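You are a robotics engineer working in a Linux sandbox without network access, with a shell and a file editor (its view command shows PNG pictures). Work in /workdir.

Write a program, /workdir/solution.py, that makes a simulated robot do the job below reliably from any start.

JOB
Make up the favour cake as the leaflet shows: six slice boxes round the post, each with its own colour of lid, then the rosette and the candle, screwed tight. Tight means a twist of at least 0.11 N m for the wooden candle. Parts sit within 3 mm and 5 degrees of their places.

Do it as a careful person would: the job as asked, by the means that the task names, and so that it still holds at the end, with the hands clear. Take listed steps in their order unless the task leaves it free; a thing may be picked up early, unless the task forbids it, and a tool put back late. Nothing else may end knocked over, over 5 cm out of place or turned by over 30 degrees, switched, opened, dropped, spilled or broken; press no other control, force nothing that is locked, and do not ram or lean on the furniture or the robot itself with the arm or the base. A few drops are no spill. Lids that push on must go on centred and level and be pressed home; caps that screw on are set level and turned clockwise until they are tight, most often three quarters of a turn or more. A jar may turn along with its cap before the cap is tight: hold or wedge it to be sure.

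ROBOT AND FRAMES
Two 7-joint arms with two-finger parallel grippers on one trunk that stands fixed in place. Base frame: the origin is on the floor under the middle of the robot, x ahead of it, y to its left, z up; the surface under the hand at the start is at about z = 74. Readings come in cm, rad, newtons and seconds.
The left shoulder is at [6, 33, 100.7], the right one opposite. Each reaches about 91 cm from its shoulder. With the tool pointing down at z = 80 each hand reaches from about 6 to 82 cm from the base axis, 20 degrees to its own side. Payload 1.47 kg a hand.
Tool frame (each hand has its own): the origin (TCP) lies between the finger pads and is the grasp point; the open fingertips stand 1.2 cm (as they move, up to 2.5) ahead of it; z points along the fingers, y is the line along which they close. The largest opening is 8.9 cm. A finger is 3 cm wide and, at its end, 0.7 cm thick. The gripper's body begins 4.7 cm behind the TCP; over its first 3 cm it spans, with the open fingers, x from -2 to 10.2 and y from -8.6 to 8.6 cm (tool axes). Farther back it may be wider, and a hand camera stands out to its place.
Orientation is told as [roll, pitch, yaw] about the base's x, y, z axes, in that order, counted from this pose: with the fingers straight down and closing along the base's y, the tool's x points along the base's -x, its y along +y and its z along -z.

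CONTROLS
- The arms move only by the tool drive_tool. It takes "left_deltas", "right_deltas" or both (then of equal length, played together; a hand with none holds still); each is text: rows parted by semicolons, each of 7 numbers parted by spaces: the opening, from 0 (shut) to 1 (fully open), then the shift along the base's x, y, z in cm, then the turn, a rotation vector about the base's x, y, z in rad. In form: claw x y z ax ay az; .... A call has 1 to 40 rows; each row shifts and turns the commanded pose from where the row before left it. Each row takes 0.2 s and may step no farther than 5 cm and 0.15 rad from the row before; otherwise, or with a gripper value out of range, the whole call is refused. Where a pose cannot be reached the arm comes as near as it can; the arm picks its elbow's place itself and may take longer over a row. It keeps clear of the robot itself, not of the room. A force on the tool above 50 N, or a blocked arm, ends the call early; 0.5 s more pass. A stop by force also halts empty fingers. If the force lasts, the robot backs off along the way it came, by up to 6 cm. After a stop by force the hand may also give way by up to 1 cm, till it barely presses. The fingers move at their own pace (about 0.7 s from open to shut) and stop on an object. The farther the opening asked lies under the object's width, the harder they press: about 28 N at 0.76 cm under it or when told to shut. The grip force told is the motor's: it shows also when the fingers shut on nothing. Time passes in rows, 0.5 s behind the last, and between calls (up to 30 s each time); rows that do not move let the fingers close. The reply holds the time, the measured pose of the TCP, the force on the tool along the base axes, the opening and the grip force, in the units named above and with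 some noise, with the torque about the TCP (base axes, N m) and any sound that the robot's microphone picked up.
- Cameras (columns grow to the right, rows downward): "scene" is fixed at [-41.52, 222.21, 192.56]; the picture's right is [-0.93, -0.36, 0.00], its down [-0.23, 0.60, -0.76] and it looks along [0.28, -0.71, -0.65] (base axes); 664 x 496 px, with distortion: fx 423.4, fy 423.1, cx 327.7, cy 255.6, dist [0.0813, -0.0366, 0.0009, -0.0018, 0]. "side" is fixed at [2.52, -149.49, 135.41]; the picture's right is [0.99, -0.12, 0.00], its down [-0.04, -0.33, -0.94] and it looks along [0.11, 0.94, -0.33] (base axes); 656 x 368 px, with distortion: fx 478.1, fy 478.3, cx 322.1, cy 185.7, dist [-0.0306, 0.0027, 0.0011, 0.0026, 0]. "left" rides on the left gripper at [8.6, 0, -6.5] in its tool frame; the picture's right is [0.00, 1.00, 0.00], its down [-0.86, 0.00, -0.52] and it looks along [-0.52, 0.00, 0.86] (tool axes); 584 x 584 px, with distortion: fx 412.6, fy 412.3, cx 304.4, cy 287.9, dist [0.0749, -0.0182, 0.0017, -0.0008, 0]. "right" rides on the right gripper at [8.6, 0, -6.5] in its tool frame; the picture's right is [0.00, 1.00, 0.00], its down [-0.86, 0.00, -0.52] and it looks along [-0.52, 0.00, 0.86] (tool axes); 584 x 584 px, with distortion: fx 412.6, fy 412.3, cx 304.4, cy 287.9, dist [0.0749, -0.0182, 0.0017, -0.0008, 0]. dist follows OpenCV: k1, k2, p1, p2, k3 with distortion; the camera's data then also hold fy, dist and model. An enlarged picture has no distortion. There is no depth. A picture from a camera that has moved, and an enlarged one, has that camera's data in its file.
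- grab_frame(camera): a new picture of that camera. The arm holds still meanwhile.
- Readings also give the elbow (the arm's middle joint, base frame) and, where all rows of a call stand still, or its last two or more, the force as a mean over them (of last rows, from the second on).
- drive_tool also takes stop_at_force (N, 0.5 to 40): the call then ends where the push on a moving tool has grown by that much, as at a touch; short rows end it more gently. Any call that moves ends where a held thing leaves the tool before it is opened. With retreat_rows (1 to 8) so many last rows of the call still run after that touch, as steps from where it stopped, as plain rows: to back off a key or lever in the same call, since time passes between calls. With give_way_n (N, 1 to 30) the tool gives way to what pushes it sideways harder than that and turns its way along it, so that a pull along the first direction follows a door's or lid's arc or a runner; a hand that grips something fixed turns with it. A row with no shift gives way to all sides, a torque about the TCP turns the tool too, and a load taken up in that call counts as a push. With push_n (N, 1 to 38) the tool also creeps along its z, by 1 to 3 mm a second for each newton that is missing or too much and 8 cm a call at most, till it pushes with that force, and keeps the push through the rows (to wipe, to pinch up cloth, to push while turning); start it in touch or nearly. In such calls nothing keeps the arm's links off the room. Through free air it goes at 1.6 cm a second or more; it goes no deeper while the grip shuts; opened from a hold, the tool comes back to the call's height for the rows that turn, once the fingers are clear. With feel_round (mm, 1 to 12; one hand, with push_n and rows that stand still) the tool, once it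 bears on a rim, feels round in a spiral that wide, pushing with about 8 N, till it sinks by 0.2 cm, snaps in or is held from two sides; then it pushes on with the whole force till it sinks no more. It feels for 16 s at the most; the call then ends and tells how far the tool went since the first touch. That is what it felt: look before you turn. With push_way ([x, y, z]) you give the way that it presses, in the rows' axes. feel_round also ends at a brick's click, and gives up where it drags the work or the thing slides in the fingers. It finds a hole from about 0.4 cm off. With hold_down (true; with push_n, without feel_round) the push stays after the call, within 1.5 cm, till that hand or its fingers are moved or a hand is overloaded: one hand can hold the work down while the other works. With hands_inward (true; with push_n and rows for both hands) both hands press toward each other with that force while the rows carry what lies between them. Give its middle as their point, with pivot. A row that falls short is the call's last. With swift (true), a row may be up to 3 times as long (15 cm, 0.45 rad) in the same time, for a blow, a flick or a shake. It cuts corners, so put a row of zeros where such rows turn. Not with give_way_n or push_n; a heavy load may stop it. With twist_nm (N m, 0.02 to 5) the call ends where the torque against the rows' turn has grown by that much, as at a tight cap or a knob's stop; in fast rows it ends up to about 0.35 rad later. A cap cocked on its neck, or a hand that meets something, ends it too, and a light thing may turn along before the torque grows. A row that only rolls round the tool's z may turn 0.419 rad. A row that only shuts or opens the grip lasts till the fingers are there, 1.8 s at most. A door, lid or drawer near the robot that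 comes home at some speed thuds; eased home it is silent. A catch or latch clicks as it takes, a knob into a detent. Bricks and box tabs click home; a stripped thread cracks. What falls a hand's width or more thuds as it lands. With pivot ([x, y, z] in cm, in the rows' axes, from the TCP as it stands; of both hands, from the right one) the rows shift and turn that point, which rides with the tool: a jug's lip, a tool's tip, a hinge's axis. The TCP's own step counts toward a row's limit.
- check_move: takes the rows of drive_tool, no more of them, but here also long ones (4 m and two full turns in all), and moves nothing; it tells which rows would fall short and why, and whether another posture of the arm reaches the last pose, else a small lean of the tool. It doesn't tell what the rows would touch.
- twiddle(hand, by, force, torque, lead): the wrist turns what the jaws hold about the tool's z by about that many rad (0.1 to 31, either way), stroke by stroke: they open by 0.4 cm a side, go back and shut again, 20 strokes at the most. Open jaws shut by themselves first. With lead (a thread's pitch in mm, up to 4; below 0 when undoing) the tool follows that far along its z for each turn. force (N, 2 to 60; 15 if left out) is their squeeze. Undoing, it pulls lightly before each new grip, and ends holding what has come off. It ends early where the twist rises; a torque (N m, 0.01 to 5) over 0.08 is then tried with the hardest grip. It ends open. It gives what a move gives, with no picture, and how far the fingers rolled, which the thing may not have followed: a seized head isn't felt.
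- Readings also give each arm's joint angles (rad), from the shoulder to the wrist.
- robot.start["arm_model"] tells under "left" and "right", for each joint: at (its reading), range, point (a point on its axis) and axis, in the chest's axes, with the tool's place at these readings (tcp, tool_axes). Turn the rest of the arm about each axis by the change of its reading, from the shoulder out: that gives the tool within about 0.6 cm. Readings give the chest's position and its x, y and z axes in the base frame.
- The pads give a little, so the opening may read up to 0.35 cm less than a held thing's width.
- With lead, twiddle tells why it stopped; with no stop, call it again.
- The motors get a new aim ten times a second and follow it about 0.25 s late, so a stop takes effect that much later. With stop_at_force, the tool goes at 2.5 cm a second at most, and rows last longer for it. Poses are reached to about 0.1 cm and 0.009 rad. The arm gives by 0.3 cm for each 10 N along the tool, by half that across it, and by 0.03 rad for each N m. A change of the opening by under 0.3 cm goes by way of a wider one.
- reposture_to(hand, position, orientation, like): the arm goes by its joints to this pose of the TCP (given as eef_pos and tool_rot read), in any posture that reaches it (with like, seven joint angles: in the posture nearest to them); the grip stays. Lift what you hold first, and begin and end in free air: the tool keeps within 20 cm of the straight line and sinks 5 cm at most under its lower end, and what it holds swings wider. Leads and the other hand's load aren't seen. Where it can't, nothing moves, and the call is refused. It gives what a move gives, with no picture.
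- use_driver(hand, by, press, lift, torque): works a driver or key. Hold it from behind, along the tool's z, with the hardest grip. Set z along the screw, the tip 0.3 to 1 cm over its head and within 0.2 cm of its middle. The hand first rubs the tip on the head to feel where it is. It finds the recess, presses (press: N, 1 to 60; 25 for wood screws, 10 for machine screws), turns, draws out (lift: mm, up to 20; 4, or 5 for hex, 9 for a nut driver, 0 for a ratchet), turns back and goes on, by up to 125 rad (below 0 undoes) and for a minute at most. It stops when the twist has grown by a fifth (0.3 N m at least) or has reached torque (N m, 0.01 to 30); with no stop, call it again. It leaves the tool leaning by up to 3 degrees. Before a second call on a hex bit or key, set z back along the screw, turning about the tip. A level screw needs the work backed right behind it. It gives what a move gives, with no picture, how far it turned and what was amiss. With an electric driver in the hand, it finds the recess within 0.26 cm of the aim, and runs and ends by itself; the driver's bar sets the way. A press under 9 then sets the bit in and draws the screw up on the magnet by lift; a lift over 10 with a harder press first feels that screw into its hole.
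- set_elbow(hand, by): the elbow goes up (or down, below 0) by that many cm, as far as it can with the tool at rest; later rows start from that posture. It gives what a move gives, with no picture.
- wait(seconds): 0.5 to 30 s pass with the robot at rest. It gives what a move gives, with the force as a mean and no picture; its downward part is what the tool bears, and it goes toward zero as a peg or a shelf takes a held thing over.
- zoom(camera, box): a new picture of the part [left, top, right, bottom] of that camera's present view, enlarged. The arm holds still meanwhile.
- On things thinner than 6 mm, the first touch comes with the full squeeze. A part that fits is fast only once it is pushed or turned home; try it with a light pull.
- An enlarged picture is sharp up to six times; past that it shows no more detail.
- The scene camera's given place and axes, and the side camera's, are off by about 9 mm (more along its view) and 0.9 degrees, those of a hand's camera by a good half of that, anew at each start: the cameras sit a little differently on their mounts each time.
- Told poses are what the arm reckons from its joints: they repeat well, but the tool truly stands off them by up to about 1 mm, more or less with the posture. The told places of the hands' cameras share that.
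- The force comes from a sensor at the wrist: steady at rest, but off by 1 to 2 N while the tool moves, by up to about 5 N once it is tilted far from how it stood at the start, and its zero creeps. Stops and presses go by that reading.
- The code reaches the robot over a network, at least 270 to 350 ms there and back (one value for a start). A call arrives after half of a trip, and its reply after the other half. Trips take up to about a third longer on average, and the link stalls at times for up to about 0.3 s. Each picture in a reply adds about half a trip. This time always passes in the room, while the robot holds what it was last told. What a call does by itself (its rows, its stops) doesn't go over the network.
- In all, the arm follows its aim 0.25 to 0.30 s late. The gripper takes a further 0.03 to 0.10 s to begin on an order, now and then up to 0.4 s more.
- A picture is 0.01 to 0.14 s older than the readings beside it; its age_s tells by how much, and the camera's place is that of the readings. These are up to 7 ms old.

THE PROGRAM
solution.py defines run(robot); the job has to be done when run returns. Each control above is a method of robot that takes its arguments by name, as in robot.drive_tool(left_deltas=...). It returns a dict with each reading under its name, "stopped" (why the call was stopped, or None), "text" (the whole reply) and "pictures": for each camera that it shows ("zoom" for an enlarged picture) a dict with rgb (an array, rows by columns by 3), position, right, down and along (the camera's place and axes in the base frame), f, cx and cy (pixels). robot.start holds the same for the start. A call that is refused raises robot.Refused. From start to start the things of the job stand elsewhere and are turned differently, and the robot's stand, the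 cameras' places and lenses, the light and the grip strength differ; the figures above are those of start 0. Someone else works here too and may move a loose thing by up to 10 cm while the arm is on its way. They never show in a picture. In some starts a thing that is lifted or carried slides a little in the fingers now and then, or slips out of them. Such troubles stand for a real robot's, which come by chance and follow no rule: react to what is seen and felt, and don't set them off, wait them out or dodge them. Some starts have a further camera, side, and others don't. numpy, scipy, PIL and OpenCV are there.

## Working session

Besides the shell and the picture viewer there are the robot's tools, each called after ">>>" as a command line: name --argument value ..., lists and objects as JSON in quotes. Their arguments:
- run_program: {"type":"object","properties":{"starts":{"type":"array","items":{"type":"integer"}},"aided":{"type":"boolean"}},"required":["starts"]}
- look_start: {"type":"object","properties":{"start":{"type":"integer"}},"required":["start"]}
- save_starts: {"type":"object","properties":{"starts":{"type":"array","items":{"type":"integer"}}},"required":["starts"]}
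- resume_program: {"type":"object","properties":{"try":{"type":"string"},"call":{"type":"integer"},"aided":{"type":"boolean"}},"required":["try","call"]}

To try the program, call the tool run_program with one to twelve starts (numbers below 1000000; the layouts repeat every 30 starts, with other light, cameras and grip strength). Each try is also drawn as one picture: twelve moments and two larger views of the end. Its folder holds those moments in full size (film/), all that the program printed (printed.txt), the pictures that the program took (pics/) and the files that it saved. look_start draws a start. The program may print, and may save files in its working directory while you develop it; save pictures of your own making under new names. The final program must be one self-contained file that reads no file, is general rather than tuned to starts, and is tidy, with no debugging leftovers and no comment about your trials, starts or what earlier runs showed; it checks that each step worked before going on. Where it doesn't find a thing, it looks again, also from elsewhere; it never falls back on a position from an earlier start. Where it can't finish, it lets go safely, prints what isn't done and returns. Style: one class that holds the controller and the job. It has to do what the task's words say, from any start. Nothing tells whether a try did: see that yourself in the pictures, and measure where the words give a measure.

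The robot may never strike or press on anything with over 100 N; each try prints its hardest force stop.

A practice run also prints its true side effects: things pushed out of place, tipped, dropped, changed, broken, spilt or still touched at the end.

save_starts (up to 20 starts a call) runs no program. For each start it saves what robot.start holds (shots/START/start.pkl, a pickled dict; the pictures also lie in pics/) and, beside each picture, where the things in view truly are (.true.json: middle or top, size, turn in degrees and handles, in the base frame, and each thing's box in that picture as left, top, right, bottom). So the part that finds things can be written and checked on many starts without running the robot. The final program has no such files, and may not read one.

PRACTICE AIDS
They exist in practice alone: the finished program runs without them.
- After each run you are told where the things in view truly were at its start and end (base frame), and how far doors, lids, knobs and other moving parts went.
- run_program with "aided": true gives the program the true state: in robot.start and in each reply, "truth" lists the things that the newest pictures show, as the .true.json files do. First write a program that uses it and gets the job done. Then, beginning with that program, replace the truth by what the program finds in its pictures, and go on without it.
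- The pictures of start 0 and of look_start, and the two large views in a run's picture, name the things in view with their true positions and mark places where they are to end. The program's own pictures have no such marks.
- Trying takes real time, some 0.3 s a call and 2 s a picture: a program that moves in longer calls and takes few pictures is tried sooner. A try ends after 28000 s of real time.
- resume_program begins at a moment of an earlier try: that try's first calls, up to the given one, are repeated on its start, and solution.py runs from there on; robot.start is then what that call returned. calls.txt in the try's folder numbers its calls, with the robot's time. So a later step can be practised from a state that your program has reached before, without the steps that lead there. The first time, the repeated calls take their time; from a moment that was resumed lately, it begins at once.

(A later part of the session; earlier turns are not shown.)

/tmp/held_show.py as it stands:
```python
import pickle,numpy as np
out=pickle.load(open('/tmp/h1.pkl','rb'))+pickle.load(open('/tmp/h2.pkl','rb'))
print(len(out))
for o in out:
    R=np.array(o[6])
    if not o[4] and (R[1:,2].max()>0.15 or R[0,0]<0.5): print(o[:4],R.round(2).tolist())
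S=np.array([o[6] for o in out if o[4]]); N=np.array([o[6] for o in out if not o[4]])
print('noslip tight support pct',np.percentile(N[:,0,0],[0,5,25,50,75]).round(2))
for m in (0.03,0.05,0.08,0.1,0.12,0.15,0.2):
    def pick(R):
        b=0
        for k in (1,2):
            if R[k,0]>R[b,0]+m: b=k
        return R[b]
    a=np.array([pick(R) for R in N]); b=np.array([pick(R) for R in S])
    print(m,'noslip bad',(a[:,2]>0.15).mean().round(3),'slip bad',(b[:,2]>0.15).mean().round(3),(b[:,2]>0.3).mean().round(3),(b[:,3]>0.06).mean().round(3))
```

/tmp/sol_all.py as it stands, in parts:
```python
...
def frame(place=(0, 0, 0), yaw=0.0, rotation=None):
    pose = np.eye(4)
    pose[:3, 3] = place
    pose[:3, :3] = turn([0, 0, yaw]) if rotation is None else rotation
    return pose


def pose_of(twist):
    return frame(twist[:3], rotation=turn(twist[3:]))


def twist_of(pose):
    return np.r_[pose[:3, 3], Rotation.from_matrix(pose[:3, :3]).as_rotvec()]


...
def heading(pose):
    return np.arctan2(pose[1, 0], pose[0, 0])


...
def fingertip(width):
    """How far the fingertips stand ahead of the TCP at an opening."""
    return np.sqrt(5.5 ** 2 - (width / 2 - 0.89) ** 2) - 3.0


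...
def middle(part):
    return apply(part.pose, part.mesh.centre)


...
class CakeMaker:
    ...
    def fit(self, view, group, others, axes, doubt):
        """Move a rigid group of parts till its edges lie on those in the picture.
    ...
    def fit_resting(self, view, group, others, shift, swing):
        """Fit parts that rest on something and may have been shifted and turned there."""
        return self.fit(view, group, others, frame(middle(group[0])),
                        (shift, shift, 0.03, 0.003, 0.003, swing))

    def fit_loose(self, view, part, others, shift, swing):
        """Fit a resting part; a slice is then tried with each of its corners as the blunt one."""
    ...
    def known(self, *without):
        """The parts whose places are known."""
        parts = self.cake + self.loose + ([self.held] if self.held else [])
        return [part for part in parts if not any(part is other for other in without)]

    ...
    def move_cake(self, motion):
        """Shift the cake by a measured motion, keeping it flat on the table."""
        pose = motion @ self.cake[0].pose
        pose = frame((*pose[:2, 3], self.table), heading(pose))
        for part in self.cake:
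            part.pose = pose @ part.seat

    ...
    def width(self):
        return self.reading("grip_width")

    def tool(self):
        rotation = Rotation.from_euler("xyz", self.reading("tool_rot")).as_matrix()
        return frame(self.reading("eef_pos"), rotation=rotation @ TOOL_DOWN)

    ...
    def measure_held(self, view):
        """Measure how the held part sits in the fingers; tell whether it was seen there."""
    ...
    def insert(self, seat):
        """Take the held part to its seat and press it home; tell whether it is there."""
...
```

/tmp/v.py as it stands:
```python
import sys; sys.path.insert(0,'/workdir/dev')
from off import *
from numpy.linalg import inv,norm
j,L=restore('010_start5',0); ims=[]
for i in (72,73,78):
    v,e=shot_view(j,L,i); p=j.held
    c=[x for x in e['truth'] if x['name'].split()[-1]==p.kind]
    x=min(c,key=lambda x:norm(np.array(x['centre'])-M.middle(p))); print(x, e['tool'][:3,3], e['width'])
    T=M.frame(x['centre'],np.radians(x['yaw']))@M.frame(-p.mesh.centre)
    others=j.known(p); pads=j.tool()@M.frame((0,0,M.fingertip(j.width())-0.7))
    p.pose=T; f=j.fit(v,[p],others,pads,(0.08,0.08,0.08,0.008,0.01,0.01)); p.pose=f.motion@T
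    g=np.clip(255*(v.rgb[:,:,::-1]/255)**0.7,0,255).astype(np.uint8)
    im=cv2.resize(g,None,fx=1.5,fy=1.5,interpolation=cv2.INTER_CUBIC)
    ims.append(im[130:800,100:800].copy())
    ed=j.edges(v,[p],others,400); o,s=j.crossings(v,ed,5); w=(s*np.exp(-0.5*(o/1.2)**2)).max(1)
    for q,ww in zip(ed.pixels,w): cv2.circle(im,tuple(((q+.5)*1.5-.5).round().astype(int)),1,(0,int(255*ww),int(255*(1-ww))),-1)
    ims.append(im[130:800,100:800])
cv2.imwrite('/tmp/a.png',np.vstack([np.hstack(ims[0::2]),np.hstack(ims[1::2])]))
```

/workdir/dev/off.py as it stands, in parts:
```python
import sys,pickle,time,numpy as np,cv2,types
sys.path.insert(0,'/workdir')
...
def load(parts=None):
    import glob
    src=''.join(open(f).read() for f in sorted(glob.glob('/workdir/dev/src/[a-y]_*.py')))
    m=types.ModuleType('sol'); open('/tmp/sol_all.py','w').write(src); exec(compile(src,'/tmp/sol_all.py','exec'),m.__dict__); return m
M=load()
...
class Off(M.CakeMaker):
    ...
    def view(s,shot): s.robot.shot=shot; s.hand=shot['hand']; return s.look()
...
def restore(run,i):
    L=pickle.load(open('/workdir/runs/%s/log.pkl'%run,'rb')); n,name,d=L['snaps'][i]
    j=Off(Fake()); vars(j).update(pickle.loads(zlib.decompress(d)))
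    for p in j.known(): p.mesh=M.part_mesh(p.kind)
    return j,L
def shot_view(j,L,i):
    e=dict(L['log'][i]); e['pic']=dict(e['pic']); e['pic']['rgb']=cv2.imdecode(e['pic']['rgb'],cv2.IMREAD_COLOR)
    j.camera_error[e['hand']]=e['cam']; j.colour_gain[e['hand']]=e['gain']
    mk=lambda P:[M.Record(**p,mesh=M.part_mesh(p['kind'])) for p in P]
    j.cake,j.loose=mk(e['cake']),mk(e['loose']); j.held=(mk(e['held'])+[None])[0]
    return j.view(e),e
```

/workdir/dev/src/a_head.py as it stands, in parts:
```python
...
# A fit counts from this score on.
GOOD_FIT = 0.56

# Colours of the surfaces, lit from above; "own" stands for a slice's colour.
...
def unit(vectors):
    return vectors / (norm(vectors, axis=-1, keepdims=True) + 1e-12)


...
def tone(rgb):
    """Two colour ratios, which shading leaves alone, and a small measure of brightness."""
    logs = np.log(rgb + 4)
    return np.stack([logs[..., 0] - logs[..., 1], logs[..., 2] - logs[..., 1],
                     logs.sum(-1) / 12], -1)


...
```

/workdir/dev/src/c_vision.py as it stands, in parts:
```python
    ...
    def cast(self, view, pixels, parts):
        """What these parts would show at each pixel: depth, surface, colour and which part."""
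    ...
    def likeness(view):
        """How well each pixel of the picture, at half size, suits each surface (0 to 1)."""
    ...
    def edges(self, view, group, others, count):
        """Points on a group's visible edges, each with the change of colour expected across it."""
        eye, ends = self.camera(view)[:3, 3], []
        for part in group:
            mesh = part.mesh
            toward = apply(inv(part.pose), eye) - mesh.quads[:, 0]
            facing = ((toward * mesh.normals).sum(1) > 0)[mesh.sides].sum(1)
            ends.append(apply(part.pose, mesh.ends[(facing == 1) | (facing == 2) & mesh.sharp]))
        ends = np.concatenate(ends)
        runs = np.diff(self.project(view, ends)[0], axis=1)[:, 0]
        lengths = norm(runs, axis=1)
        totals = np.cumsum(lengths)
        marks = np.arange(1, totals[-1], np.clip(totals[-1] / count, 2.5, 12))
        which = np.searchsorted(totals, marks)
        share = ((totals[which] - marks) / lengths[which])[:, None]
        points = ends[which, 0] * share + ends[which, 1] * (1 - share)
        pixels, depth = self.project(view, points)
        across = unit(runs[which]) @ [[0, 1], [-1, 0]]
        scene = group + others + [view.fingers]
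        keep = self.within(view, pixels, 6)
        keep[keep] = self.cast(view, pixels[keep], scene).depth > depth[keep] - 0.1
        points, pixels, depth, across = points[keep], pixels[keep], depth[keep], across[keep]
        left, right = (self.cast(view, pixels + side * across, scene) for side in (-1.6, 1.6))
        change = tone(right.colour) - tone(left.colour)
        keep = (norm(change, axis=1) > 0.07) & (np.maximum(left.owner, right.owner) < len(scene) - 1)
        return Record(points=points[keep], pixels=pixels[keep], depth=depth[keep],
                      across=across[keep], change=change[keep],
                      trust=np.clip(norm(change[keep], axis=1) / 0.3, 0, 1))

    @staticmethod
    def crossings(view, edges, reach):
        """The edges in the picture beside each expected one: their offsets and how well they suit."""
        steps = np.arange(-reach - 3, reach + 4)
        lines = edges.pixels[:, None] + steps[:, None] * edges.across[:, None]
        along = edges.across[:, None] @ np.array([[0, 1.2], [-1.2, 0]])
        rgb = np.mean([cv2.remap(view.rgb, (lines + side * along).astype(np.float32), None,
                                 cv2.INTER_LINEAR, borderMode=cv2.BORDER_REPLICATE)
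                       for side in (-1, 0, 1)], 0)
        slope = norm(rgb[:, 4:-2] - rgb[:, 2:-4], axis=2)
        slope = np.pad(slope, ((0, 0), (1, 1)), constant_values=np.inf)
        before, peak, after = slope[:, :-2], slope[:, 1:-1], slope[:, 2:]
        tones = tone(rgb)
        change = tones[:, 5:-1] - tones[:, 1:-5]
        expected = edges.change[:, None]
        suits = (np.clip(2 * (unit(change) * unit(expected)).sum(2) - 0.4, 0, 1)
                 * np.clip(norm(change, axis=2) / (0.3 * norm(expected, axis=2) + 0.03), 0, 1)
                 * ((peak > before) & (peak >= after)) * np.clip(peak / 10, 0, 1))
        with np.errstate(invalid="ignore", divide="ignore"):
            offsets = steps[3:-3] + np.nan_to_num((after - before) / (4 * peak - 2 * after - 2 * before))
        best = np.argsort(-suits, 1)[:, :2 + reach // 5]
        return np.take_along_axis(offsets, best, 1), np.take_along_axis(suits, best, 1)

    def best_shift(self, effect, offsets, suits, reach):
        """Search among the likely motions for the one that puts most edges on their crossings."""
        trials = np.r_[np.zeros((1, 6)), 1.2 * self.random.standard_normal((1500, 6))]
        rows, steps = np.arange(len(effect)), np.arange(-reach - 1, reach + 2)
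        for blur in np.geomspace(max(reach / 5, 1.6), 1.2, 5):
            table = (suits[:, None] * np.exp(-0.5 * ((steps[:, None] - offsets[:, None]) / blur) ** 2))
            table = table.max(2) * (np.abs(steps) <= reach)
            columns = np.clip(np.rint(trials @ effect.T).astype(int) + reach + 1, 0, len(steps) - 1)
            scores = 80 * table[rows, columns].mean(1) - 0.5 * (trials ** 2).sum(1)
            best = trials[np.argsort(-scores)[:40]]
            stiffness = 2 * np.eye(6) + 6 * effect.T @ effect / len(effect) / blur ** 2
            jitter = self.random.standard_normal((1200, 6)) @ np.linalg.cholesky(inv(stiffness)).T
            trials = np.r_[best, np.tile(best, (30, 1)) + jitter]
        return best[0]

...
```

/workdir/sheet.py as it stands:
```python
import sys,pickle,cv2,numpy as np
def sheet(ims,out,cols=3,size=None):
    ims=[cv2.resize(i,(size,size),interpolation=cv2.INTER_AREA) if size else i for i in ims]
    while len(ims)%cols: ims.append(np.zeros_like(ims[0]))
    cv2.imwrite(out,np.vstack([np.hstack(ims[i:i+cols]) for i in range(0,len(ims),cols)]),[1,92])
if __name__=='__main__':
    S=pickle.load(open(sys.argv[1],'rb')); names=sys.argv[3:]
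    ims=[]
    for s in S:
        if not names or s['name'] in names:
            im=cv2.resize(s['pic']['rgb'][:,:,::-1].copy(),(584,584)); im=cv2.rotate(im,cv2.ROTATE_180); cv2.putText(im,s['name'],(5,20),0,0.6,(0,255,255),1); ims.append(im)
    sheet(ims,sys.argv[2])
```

View /tmp/a.png

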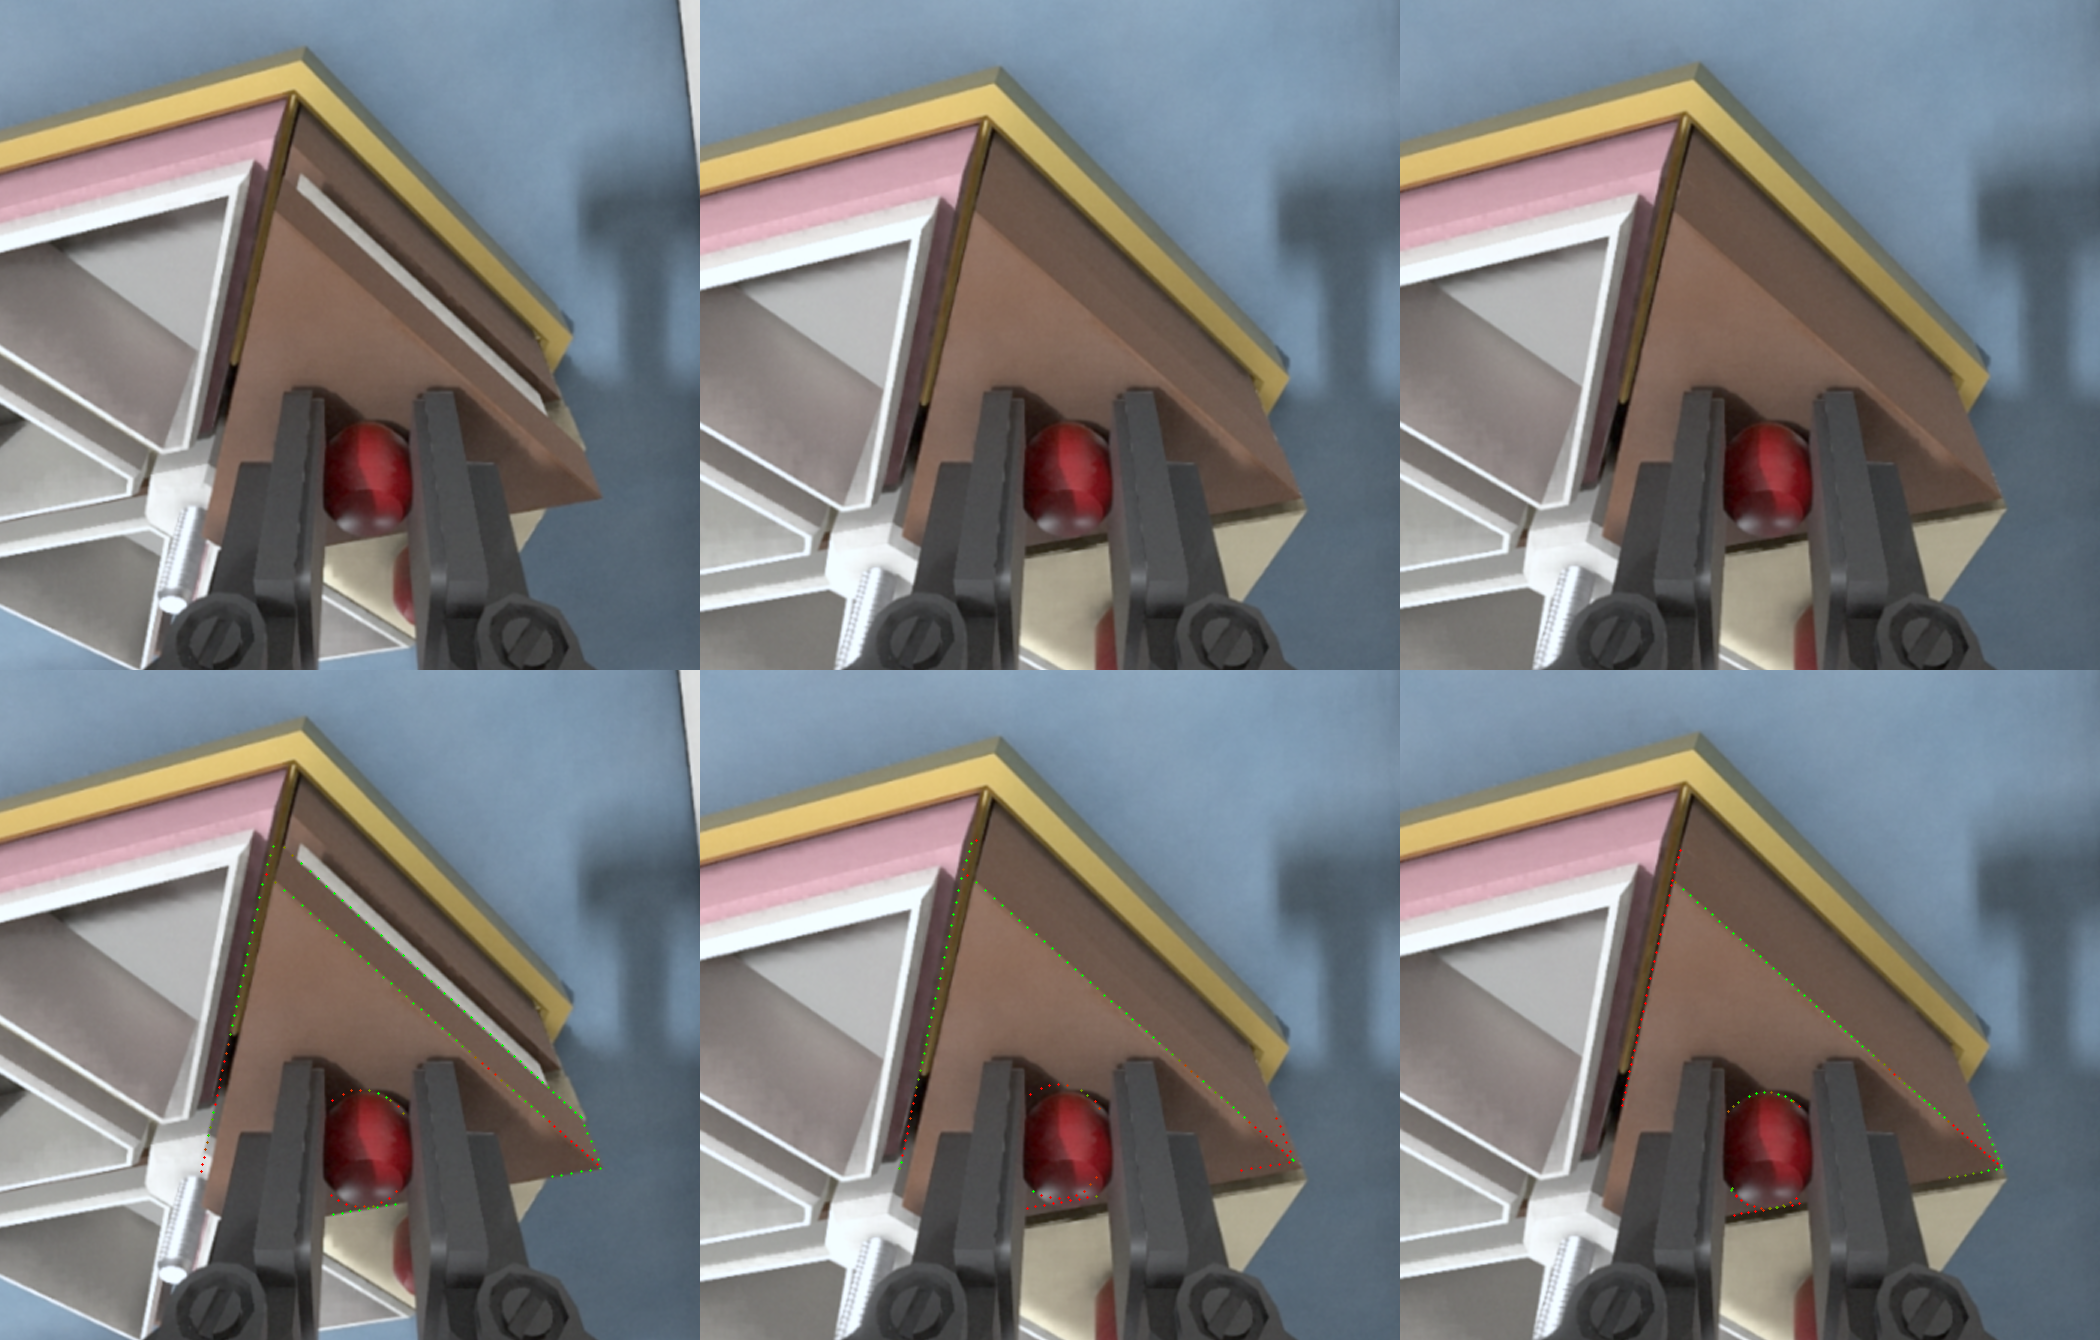

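```bash
cd /workdir; cp -r dev/src /tmp/src_before; python - <<'EOF'
p='dev/src/c_vision.py'; s=open(p).read()
old=s[s.index("        left, right = (self.cast(view, pixels + side * across, scene) for side in (-1.6, 1.6))"):s.index("    def best_shift")]
new='''        left, right = (self.cast(view, pixels + side * across, scene) for side in (-1.6, 1.6))
        change = tone(right.colour) - tone(left.colour)
        inward = np.where(right.depth < left.depth, 1, -1)
        surface = np.where(inward > 0, right.surface, left.surface)
        broad = self.cast(view, pixels + 5 * inward[:, None] * across, scene).surface == surface
        behind = np.maximum(left.depth, right.depth)
        keep = (norm(change, axis=1) > 0.07) & (np.maximum(left.owner, right.owner) < len(scene) - 1)
        found = dict(points=points, pixels=pixels, depth=depth, across=across, change=change,
                     trust=np.clip(norm(change, axis=1) / 0.3, 0, 1), inward=inward * broad,
                     surface=surface, crevice=broad & (behind > depth + 0.6) & (behind < np.inf))
        return Record(**{name: values[keep] for name, values in found.items()})

    def crossings(self, view, edges, reach):
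        """The edges in the picture beside each expected one: their offsets and how well they suit."""
        steps = np.arange(-reach - 3, reach + 4)
        lines = edges.pixels[:, None] + steps[:, None] * edges.across[:, None]
        along = edges.across[:, None] @ np.array([[0, 1.2], [-1.2, 0]])
        rgb = np.mean([cv2.remap(view.rgb, (lines + side * along).astype(np.float32), None,
                                 cv2.INTER_LINEAR, borderMode=cv2.BORDER_REPLICATE)
                       for side in (-1, 0, 1)], 0)
        slope = norm(rgb[:, 4:-2] - rgb[:, 2:-4], axis=2)
        slope = np.pad(slope, ((0, 0), (1, 1)), constant_values=np.inf)
        before, peak, after = slope[:, :-2], slope[:, 1:-1], slope[:, 2:]
        tones = tone(rgb)
        change = tones[:, 5:-1] - tones[:, 1:-5]
        expected = edges.change[:, None]
        agrees = np.clip(2 * (unit(change) * unit(expected)).sum(2) - 0.4, 0, 1)
        darkens = edges.crevice[:, None] & (edges.inward[:, None] * change[..., 2] > 0.04)
        inside = lines[:, 3:-3] + 3 * (edges.inward[:, None] * edges.across)[:, None]
        x, y = np.moveaxis(np.clip(inside, 0, view.size - 1).astype(int) // 2, -1, 0)
        own = np.where(edges.inward[:, None], self.likeness(view)[y, x, edges.surface[:, None]], 1)
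        suits = (np.maximum(agrees, 0.9 * darkens) * np.clip(OWN_A + OWN_B * own, 0, 1)
                 * np.clip(norm(change, axis=2) / (0.3 * norm(expected, axis=2) + 0.03), 0, 1)
                 * ((peak > before) & (peak >= after)) * np.clip(peak / 10, 0, 1))
        with np.errstate(invalid="ignore", divide="ignore"):
            offsets = steps[3:-3] + np.nan_to_num((after - before) / (4 * peak - 2 * after - 2 * before))
        best = np.argsort(-suits, 1)[:, :2 + reach // 5]
        return np.take_along_axis(offsets, best, 1), np.take_along_axis(suits, best, 1)

'''
s=s.replace(old,new); open(p,'w').write(s)
p='dev/src/a_head.py'; s=open(p).read(); s=s.replace("GOOD_FIT = 0.56","GOOD_FIT = 0.56\nOWN_A, OWN_B = 0.3, 2.0"); open(p,'w').write(s)
EOF
python /tmp/v.py; (python /tmp/held_eval.py /tmp/h1.pkl 010_start1 010_start4 &  python /tmp/held_eval.py /tmp/h2.pkl 010_start2 010_start5 010_start7; wait); python /tmp/held_show.py
```

```text
{'name': 'brown slice lid', 'centre': [65.8, -7.9, 81.5], 'size': [6.8, 9.1, 3.2], 'yaw': 26.0, 'tilt': 0, 'foot_top_z': [79.8, 83.1]} [66.8  -7.47 84.1 ] 1.68
{'name': 'brown slice lid', 'centre': [65.8, -7.8, 79.8], 'size': [6.8, 9.1, 3.2], 'yaw': 26.0, 'tilt': 0, 'foot_top_z': [78.2, 81.4]} [66.86 -7.41 82.45] 1.68
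{'name': 'brown slice lid', 'centre': [65.9, -7.9, 79.8], 'size': [6.8, 9.1, 3.2], 'yaw': 26.0, 'tilt': 0, 'foot_top_z': [78.2, 81.4]} [66.88 -7.46 82.41] 1.68
237
('010_start5', 73, 'insert', 'brown') [[0.45, 0.79, 0.03, 0.01], [0.63, 0.8, 0.34, 0.01], [0.63, 0.84, 0.4, 0.06]]
noslip tight support pct [0.45 0.66 0.73 0.8  0.85]
0.03 noslip bad 0.013 slip bad 0.013 0.0 0.0
0.05 noslip bad 0.013 slip bad 0.019 0.006 0.0
0.08 noslip bad 0.013 slip bad 0.019 0.0 0.0
0.1 noslip bad 0.013 slip bad 0.025 0.0 0.0
0.12 noslip bad 0.013 slip bad 0.032 0.0 0.0
0.15 noslip bad 0.013 slip bad 0.07 0.025 0.032
0.2 noslip bad 0.0 slip bad 0.101 0.032 0.057
```

View /tmp/a.png

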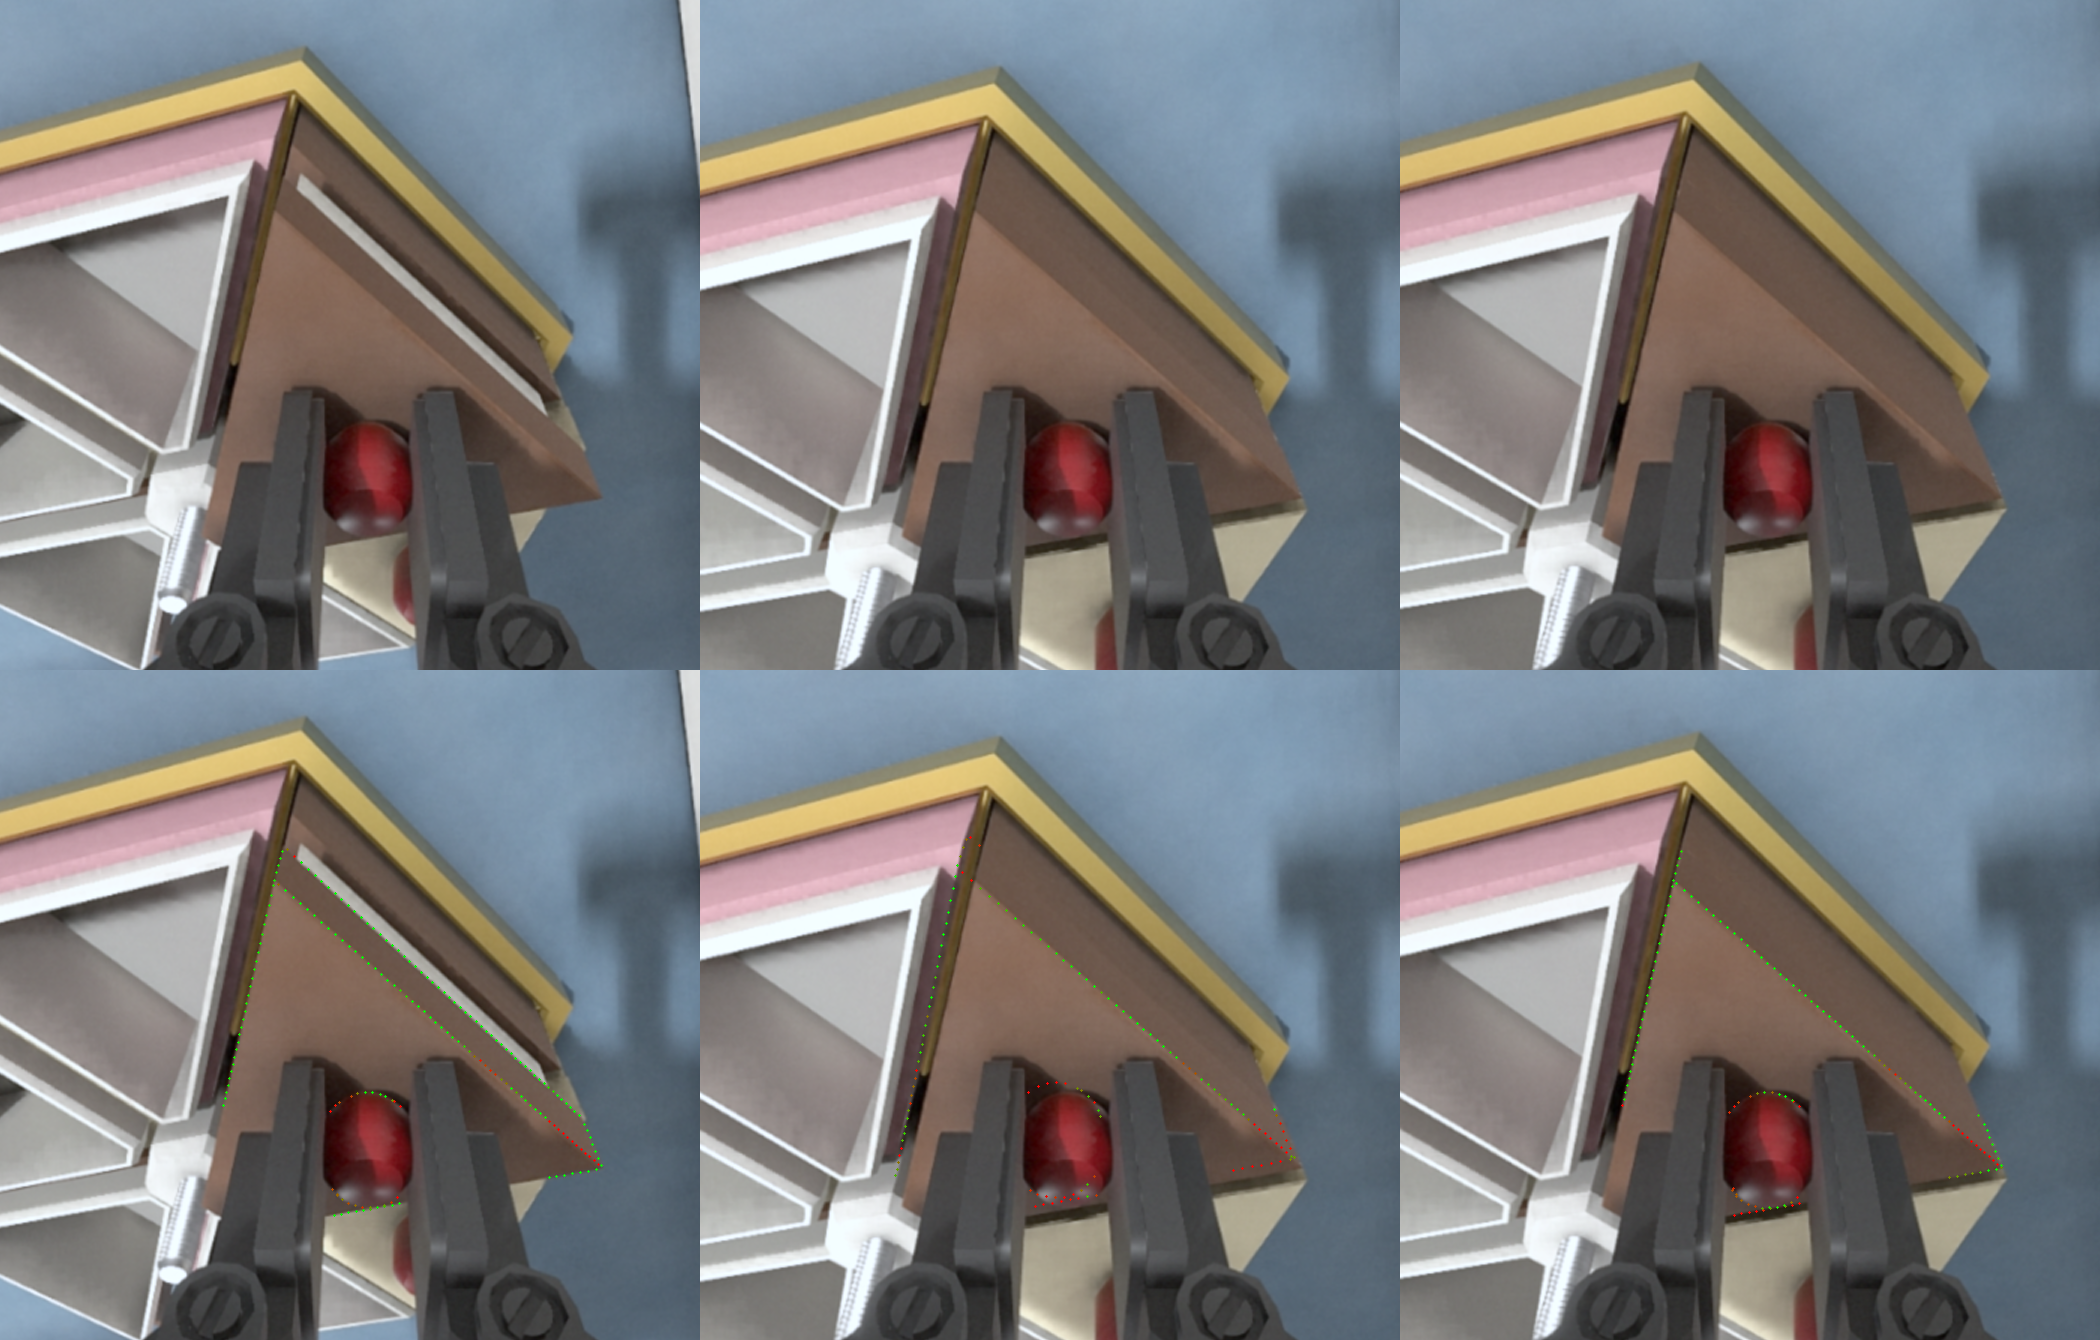

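```bash
cd /workdir; sed -i "s#glob.glob('/workdir/dev/src/\[a-y\]_\*.py')#glob.glob(os.environ.get('SRC','/workdir/dev/src')+'/[a-y]_*.py')#; s/^import sys,pickle/import os,sys,pickle/; s#open('/tmp/sol_all.py','w').write(src); ##" dev/off.py
cat > dev/regress.py <<'EOF'
import sys; sys.path.insert(0,'/workdir/dev')
from off import *
from numpy.linalg import inv,norm
from collections import defaultdict
rng=np.random.default_rng(1); out=defaultdict(list)
def tpose(e,p):
    c=[x for x in e['truth'] if x['name'].split()[-1]==p.kind]
    if not c: return None
    x=min(c,key=lambda x:norm(np.array(x['centre'])-M.middle(p)))
    if x['tilt']>1.5 or norm(np.array(x['centre'])-M.middle(p))>1: return None
    yaw=np.radians(x['yaw'])
    if p.kind=='board': yaw=M.heading(p.pose)+(yaw-M.heading(p.pose)+np.pi/6)%(np.pi/3)-np.pi/6
    if p.kind in('rosette','candle'): yaw=M.heading(p.pose)
    return M.frame(x['centre'],yaw)@M.frame(-p.mesh.centre)
for run in sys.argv[1:]:
    j,L=restore(run,0)
    for i,e in enumerate(L['log']):
        if not e['truth'] or e['name'] not in('pick','line_up','insert','attempt'): continue
        v,e=shot_view(j,L,i); p=j.held
        def rec(key,T,pose,f):
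            er=M.twist_of(inv(T)@pose); out[key].append((norm(er[:2]),abs(er[2]),np.degrees(norm(er[3:5] if key.split()[-1] in('rosette','candle') else er[3:])),f.support,f.score,run,i))
        if p and (T:=tpose(e,p)) is not None:
            pads=j.tool()@M.frame((0,0,M.fingertip(j.width())-0.7))
            p.pose=pads@M.pose_of(rng.standard_normal(6)*[0.08,0,0.15,0,0.05,0.01])@inv(pads)@T; j.grasp=inv(p.pose)@j.tool()
            fs=[]; inner=j.fit; j.fit=lambda *a:(fs.append(inner(*a)),fs[-1])[1]; j.measure_held(v); del j.fit
            rec('held '+p.kind,T,p.pose,max(fs,key=lambda f:f.support))
        if e['name']!='pick' and (T:=tpose(e,j.cake[0])) is not None:
            j.move_cake(T@M.frame((*rng.standard_normal(2)*0.2,0),rng.standard_normal()*0.015)@inv(j.cake[0].pose))
            f=j.fit_resting(v,j.cake,j.known(*j.cake),0.3,0.03); j.move_cake(f.motion); T[2,3]=74; rec('cake',T,j.cake[0].pose,f)
        if e['name']=='attempt':
            q=min(j.loose,key=lambda q:norm(M.middle(q)-j.tool()[:3,3]))
            if (T:=tpose(e,q)) is not None:
                q.pose=T; f=j.fit(v,[q],j.known(q),q.pose,(0.15,0.15,0.2,0.03,0.03,0.04)); rec('settle '+q.kind,T,f.motion@T,f)
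        if e['name']=='pick' and not p:
            q=min(j.loose,key=lambda q:norm(M.middle(q)-j.tool()[:3,3]))
            if (T:=tpose(e,q)) is not None:
                f=j.fit_loose(v,q,j.known(q),0.3,0.06); rec('loose '+q.kind,T,f.motion@q.pose,f)
for k,r in sorted(out.items()):
    a=np.array([x[:5] for x in r]); w=r[int(np.argmax(a[:,0]+a[:,1]/2+a[:,2]/15))]
    print('%-15s n=%3d xy %s z %s ang %s score %s worst %s'%(k,len(a),*[np.percentile(a[:,c],[50,90,100]).round(2) for c in range(3)],np.percentile(a[:,4],[0,10,50]).round(2),w[5:]))
EOF
R="010_start1 010_start2 010_start4 010_start5 010_start7"; (SRC=/tmp/src_before python dev/regress.py $R > /tmp/r_old.txt & python dev/regress.py $R > /tmp/r_new.txt; wait); cat /tmp/r_old.txt; echo; cat /tmp/r_new.txt
```

```text
cake            n=187 xy [0.12 0.18 0.22] z [0. 0. 0.] ang [0.25 0.55 0.73] score [0.63 0.69 0.76] worst ('010_start1', 36)
held box        n=108 xy [0.1  0.16 0.23] z [0.05 0.11 0.2 ] ang [0.51 0.92 1.57] score [0.67 0.75 0.82] worst ('010_start4', 25)
held candle     n=  8 xy [0.2  0.24 0.25] z [0.05 0.14 0.14] ang [0.51 0.93 1.08] score [0.7  0.71 0.79] worst ('010_start1', 107)
held lid        n= 79 xy [0.11 0.22 0.36] z [0.05 0.14 0.32] ang [0.63 1.15 2.38] score [0.64 0.69 0.78] worst ('010_start5', 73)
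held rosette    n=  9 xy [0.07 0.13 0.14] z [0.04 0.06 0.06] ang [0.36 0.66 1.13] score [0.68 0.68 0.75] worst ('010_start2', 103)
loose box       n= 37 xy [0.09 0.16 0.19] z [0.04 0.05 0.06] ang [0.22 0.55 0.74] score [0.77 0.83 0.87] worst ('010_start1', 32)
loose candle    n=  3 xy [0.14 0.14 0.14] z [0.01 0.01 0.02] ang [0.03 0.04 0.04] score [0.74 0.75 0.8 ] worst ('010_start2', 106)
loose lid       n= 22 xy [0.12 0.19 0.2 ] z [0.01 0.01 0.02] ang [0.2  0.65 0.77] score [0.76 0.8  0.92] worst ('010_start5', 110)
loose rosette   n=  2 xy [0.07 0.07 0.07] z [0. 0. 0.] ang [0.03 0.03 0.03] score [0.87 0.87 0.89] worst ('010_start1', 98)
settle box      n= 20 xy [0.11 0.15 0.2 ] z [0.1  0.15 0.17] ang [0.63 0.92 1.93] score [0.71 0.76 0.8 ] worst ('010_start5', 32)
settle candle   n=  2 xy [0.15 0.15 0.15] z [0.02 0.03 0.03] ang [0.33 0.38 0.39] score [0.72 0.72 0.76] worst ('010_start1', 110)
settle lid      n= 15 xy [0.12 0.17 0.17] z [0.05 0.13 0.18] ang [0.67 1.11 1.29] score [0.69 0.79 0.83] worst ('010_start5', 90)
settle rosette  n=  2 xy [0.1  0.12 0.13] z [0.06 0.06 0.06] ang [0.26 0.38 0.41] score [0.87 0.88 0.89] worst ('010_start1', 104)

cake            n=187 xy [0.12 0.18 0.22] z [0. 0. 0.] ang [0.24 0.56 1.01] score [0.65 0.71 0.77] worst ('010_start1', 36)
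held box        n=108 xy [0.1  0.17 0.22] z [0.05 0.09 0.2 ] ang [0.52 0.94 1.34] score [0.65 0.73 0.81] worst ('010_start4', 25)
held candle     n=  8 xy [0.19 0.23 0.24] z [0.05 0.13 0.14] ang [0.45 0.88 0.91] score [0.66 0.67 0.71] worst ('010_start1', 107)
held lid        n= 79 xy [0.11 0.2  0.35] z [0.04 0.1  0.26] ang [0.62 1.1  2.72] score [0.65 0.72 0.8 ] worst ('010_start5', 89)
held rosette    n=  9 xy [0.07 0.13 0.15] z [0.04 0.06 0.06] ang [0.33 0.66 1.1 ] score [0.66 0.67 0.76] worst ('010_start2', 103)
loose box       n= 37 xy [0.09 0.16 0.19] z [0.04 0.05 0.06] ang [0.22 0.55 0.73] score [0.76 0.81 0.86] worst ('010_start1', 32)
loose candle    n=  3 xy [0.14 0.14 0.14] z [0.01 0.01 0.02] ang [0.03 0.04 0.04] score [0.73 0.75 0.8 ] worst ('010_start2', 106)
loose lid       n= 22 xy [0.12 0.19 0.2 ] z [0.01 0.01 0.02] ang [0.2  0.65 0.77] score [0.76 0.8  0.91] worst ('010_start5', 110)
loose rosette   n=  2 xy [0.07 0.07 0.07] z [0. 0. 0.] ang [0.03 0.03 0.03] score [0.87 0.87 0.89] worst ('010_start1', 98)
settle box      n= 20 xy [0.12 0.17 0.2 ] z [0.08 0.11 0.14] ang [0.55 0.88 0.95] score [0.7  0.75 0.8 ] worst ('010_start5', 61)
settle candle   n=  2 xy [0.14 0.14 0.14] z [0.03 0.03 0.03] ang [0.32 0.39 0.41] score [0.69 0.7  0.71] worst ('010_start1', 110)
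settle lid      n= 15 xy [0.11 0.17 0.24] z [0.04 0.11 0.14] ang [0.66 0.89 1.19] score [0.79 0.85 0.9 ] worst ('010_start5', 90)
settle rosette  n=  2 xy [0.1  0.12 0.13] z [0.05 0.05 0.05] ang [0.32 0.37 0.38] score [0.88 0.89 0.91] worst ('010_start1', 104)
```

```bash
cd /workdir; grep -n "SOLVE_CAMERA 4" runs/010_start*/log.txt | cut -c1-200; sed -n '/look #86 /,/look #91 /p' runs/010_start5/log.txt | cut -c1-200
```

```text
runs/010_start1/log.txt:50:  68.3 c35  SOLVE_CAMERA 4 misfit 1.2 [0.081, 0.035, 0.123, -0.005, 0.003, 0.006] [cake  err [-0.09  0.01  0.08] yaw 0.6 tilt 0.0/0] cpu 0.0
runs/010_start1/log.txt:73:  92.7 c46  SOLVE_CAMERA 4 misfit 0.5 [-0.058, 0.333, 0.486, -0.011, 0.004, -0.001] [cake  err [ 0.1  -0.01  0.08] yaw 0.3 tilt 0.0/0] cpu 0.0
runs/010_start2/log.txt:48:  67.9 c34  SOLVE_CAMERA 4 misfit 0.6 [-0.18, 0.229, -0.8, -0.001, -0.001, 0.0] [cake  err [-0.1   0.08  0.08] yaw 0.2 tilt 0.0/0] cpu 0.0
runs/010_start2/log.txt:69:  89.3 c43  SOLVE_CAMERA 4 misfit 1.4 [0.022, 0.268, 0.396, -0.0, -0.002, 0.002] [cake  err [0.06 0.   0.08] yaw 0.3 tilt 0.0/0] cpu 0.0
runs/010_start4/log.txt:54:  77.9 c40  SOLVE_CAMERA 4 misfit 1.1 [-0.239, -0.351, -0.017, -0.002, 0.01, 0.004] [cake  err [-0.07  0.07  0.08] yaw -0.1 tilt 0.0/0] cpu 0.0
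runs/010_start4/log.txt:76: 100.7 c50  SOLVE_CAMERA 4 misfit 1.3 [0.18, 0.947, -0.225, -0.0, -0.005, 0.003] [cake  err [-0.05  0.04  0.08] yaw -0.2 tilt 0.0/0] cpu 0.0
runs/010_start5/log.txt:50:  74.7 c36  SOLVE_CAMERA 4 misfit 1.4 [-0.143, -0.189, -0.174, -0.007, -0.003, -0.002] [cake  err [ 0.19 -0.05  0.08] yaw -0.4 tilt 0.0/0] cpu 0.0
runs/010_start5/log.txt:72:  97.0 c46  SOLVE_CAMERA 4 misfit 1.1 [-0.639, 0.045, 0.585, -0.003, 0.009, 0.002] [cake  err [ 0.04 -0.15  0.08] yaw 0.2 tilt 0.0/0] cpu 0.0
runs/010_start7/log.txt:51:  70.0 c37  SOLVE_CAMERA 4 misfit 1.3 [0.069, -0.12, 0.127, -0.003, 0.004, 0.006] [cake  err [0.02 0.09 0.08] yaw -0.1 tilt 0.0/0] cpu 0.0
runs/010_start7/log.txt:73:  90.3 c47  SOLVE_CAMERA 4 misfit 0.6 [0.472, -0.052, 0.147, -0.009, 0.003, -0.0] [cake  err [ 0.02 -0.03  0.08] yaw -0.2 tilt 0.0/0] cpu 0.0
 538.5 c274 look #86 pick right
         fit lid sup 0.88 suits 0.78 seen 0.75 d=[0.109, 0.009, 0.038, 0.005, -0.0, -0.001] [brown err [ 0.19  0.08 -0.06] yaw 0.0 tilt 0.4/0]
         fit lid sup 0.89 suits 0.78 seen 0.75 d=[0.115, 0.013, 0.032, 0.007, -0.001, 0.0] [brown err [ 0.19  0.08 -0.05] yaw -0.0 tilt 0.5/0]
 538.5 c274 PICK brown lid right lean 0 cost 3.0 -> True cpu 0.6
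 542.2 c275 drive r 10  [68.23, -6.69, 85.19] F [-0.1, 0.1, 0.0] Tz 0.02 yaw 1.508 ff 28.0 w 1.68  
 542.2 c276 look #87 line_up right
         fit lid sup 0.80 suits 0.73 seen 0.74 d=[-0.006, -0.042, -0.062, 0.004, -0.001, 0.003] [brown err [ 0.15  0.06 -0.03] yaw -0.7 tilt 0.2/0]
         fit lid sup 0.80 suits 0.73 seen 0.74 d=[0.002, -0.04, -0.076, 0.004, -0.0, 0.003] [brown err [ 0.15  0.05 -0.02] yaw -0.8 tilt 0.3/0]
         fit board+7 sup 0.66 suits 0.75 seen 0.42 d=[0.012, 0.2, 0.031, 0.002, 0.0, -0.013] [cake  err [0.19 0.06 0.11] yaw -0.4 tilt 0.1/0]
         off [ 0.065 -0.038  0.011]
 544.9 c277 drive r 5 {'stop_at_force': 4.0} [66.9, -7.35, 84.13] F [0.1, 0.3, -0.2] Tz 0.03 yaw 1.498 ff 27.8 w 1.68  
 544.9 c278 look #88 line_up right
         fit lid sup 0.82 suits 0.75 seen 0.74 d=[0.01, 0.01, -0.024, -0.0, 0.002, 0.003] [brown err [0.18 0.01 0.04] yaw -0.5 tilt 0.3/1]
         fit lid sup 0.82 suits 0.74 seen 0.74 d=[0.013, 0.011, -0.029, -0.0, 0.002, 0.003] [brown err [0.18 0.   0.04] yaw -0.5 tilt 0.3/1]
         fit board+7 sup 0.66 suits 0.76 seen 0.44 d=[-0.018, -0.014, 0.024, 0.002, 0.0, -0.001] [cake  err [0.17 0.05 0.1 ] yaw -0.4 tilt 0.1/0]
         off [0.063 0.033 0.006]
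 549.0 c279 drive r 10 {'stop_at_force': 3.5} [66.96, -7.25, 82.46] F [-0.1, 0.0, 0.7] Tz 0.02 yaw 1.496 ff 27.6 w 1.68 STOP stopped in row 10 (right hand): the force on the tool changed by as much as
 549.0 c279 MISS [0.06 0.04 0.26] 0.005
 550.8 c280 drive r 4 {'stop_at_force': 8.0} [66.97, -7.25, 82.42] F [-2.2, -0.3, 6.1] Tz 0.0 yaw 1.498 ff 27.6 w 1.68  
 550.8 c280 MISS [0.07 0.04 0.42] 0.006
 550.8 c281 look #89 insert right
         fit lid sup 0.75 suits 0.74 seen 0.66 d=[0.009, -0.016, 0.027, -0.002, -0.001, -0.0] [brown err [ 0.2  -0.   -0.01] yaw -0.5 tilt 0.2/0]
         fit lid sup 0.74 suits 0.74 seen 0.66 d=[0.004, -0.019, 0.034, -0.003, -0.002, -0.001] [brown err [ 0.2   0.01 -0.02] yaw -0.4 tilt 0.3/0]
         fit lid sup 0.75 suits 0.74 seen 0.66 d=[0.005, -0.023, 0.032, -0.005, -0.002, -0.002] [brown err [ 0.2   0.   -0.01] yaw -0.4 tilt 0.2/0]
         fit board+7 sup 0.62 suits 0.75 seen 0.39 d=[0.011, -0.029, 0.024, 0.002, 0.0, 0.001] [cake  err [0.18 0.03 0.1 ] yaw -0.4 tilt 0.1/0]
         off [ 0.11  -0.013  0.005]
 550.8 c281 INSERT -> True missing [] cpu 1.1
 553.7 c282 drive r 2  [66.98, -7.25, 82.44] F [-0.3, 0.0, 0.0] Tz 0.02 yaw 1.496 ff 0.0 w 3.56  
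 555.8 c283 drive r 6  [66.97, -7.29, 90.96] F [0.0, 0.0, -0.2] Tz 0.03 yaw 1.496 ff 0.3 w 3.56  
 557.1 c284 drive r 2  [67.02, -7.24, 91.44] F [-0.3, -0.1, -0.1] Tz 0.03 yaw 1.498 ff 0.2 w 3.56  
 557.1 c285 look #90 attempt right
         fit board+7 sup 0.70 suits 0.77 seen 0.67 d=[0.023, 0.029, 0.013, 0.001, -0.0, 0.001] [cake  err [0.2  0.07 0.09] yaw -0.3 tilt 0.0/0]
         fit lid sup 0.80 suits 0.87 seen 1.00 d=[0.041, 0.023, 0.179, 0.018, 0.01, 0.004] [brown err [0.18 0.   0.18] yaw -0.1 tilt 1.2/0]
         off [0.047 0.179 0.021]
         fit lid sup 0.79 suits 0.87 seen 1.00 d=[0.059, 0.088, 0.028, 0.001, 0.0, -0.003] [brown err [0.19 0.07 0.03] yaw -0.5 tilt 0.0/0]
         off [0.106 0.028 0.003]
 557.1 c285 SETTLE brown lid True off [0.106 0.028 0.003] [brown err [0.19 0.07 0.03] yaw -0.5 tilt 0.0/0] cpu 0.2
 557.1 c285 SNAP 10 pink lid
 561.4 c286 drive r 10  [63.33, -46.97, 87.24] F [0.0, 0.2, 0.0] Tz 0.02 yaw 2.149 ff 0.1 w 3.56  
 561.4 c287 look #91 pick right
```

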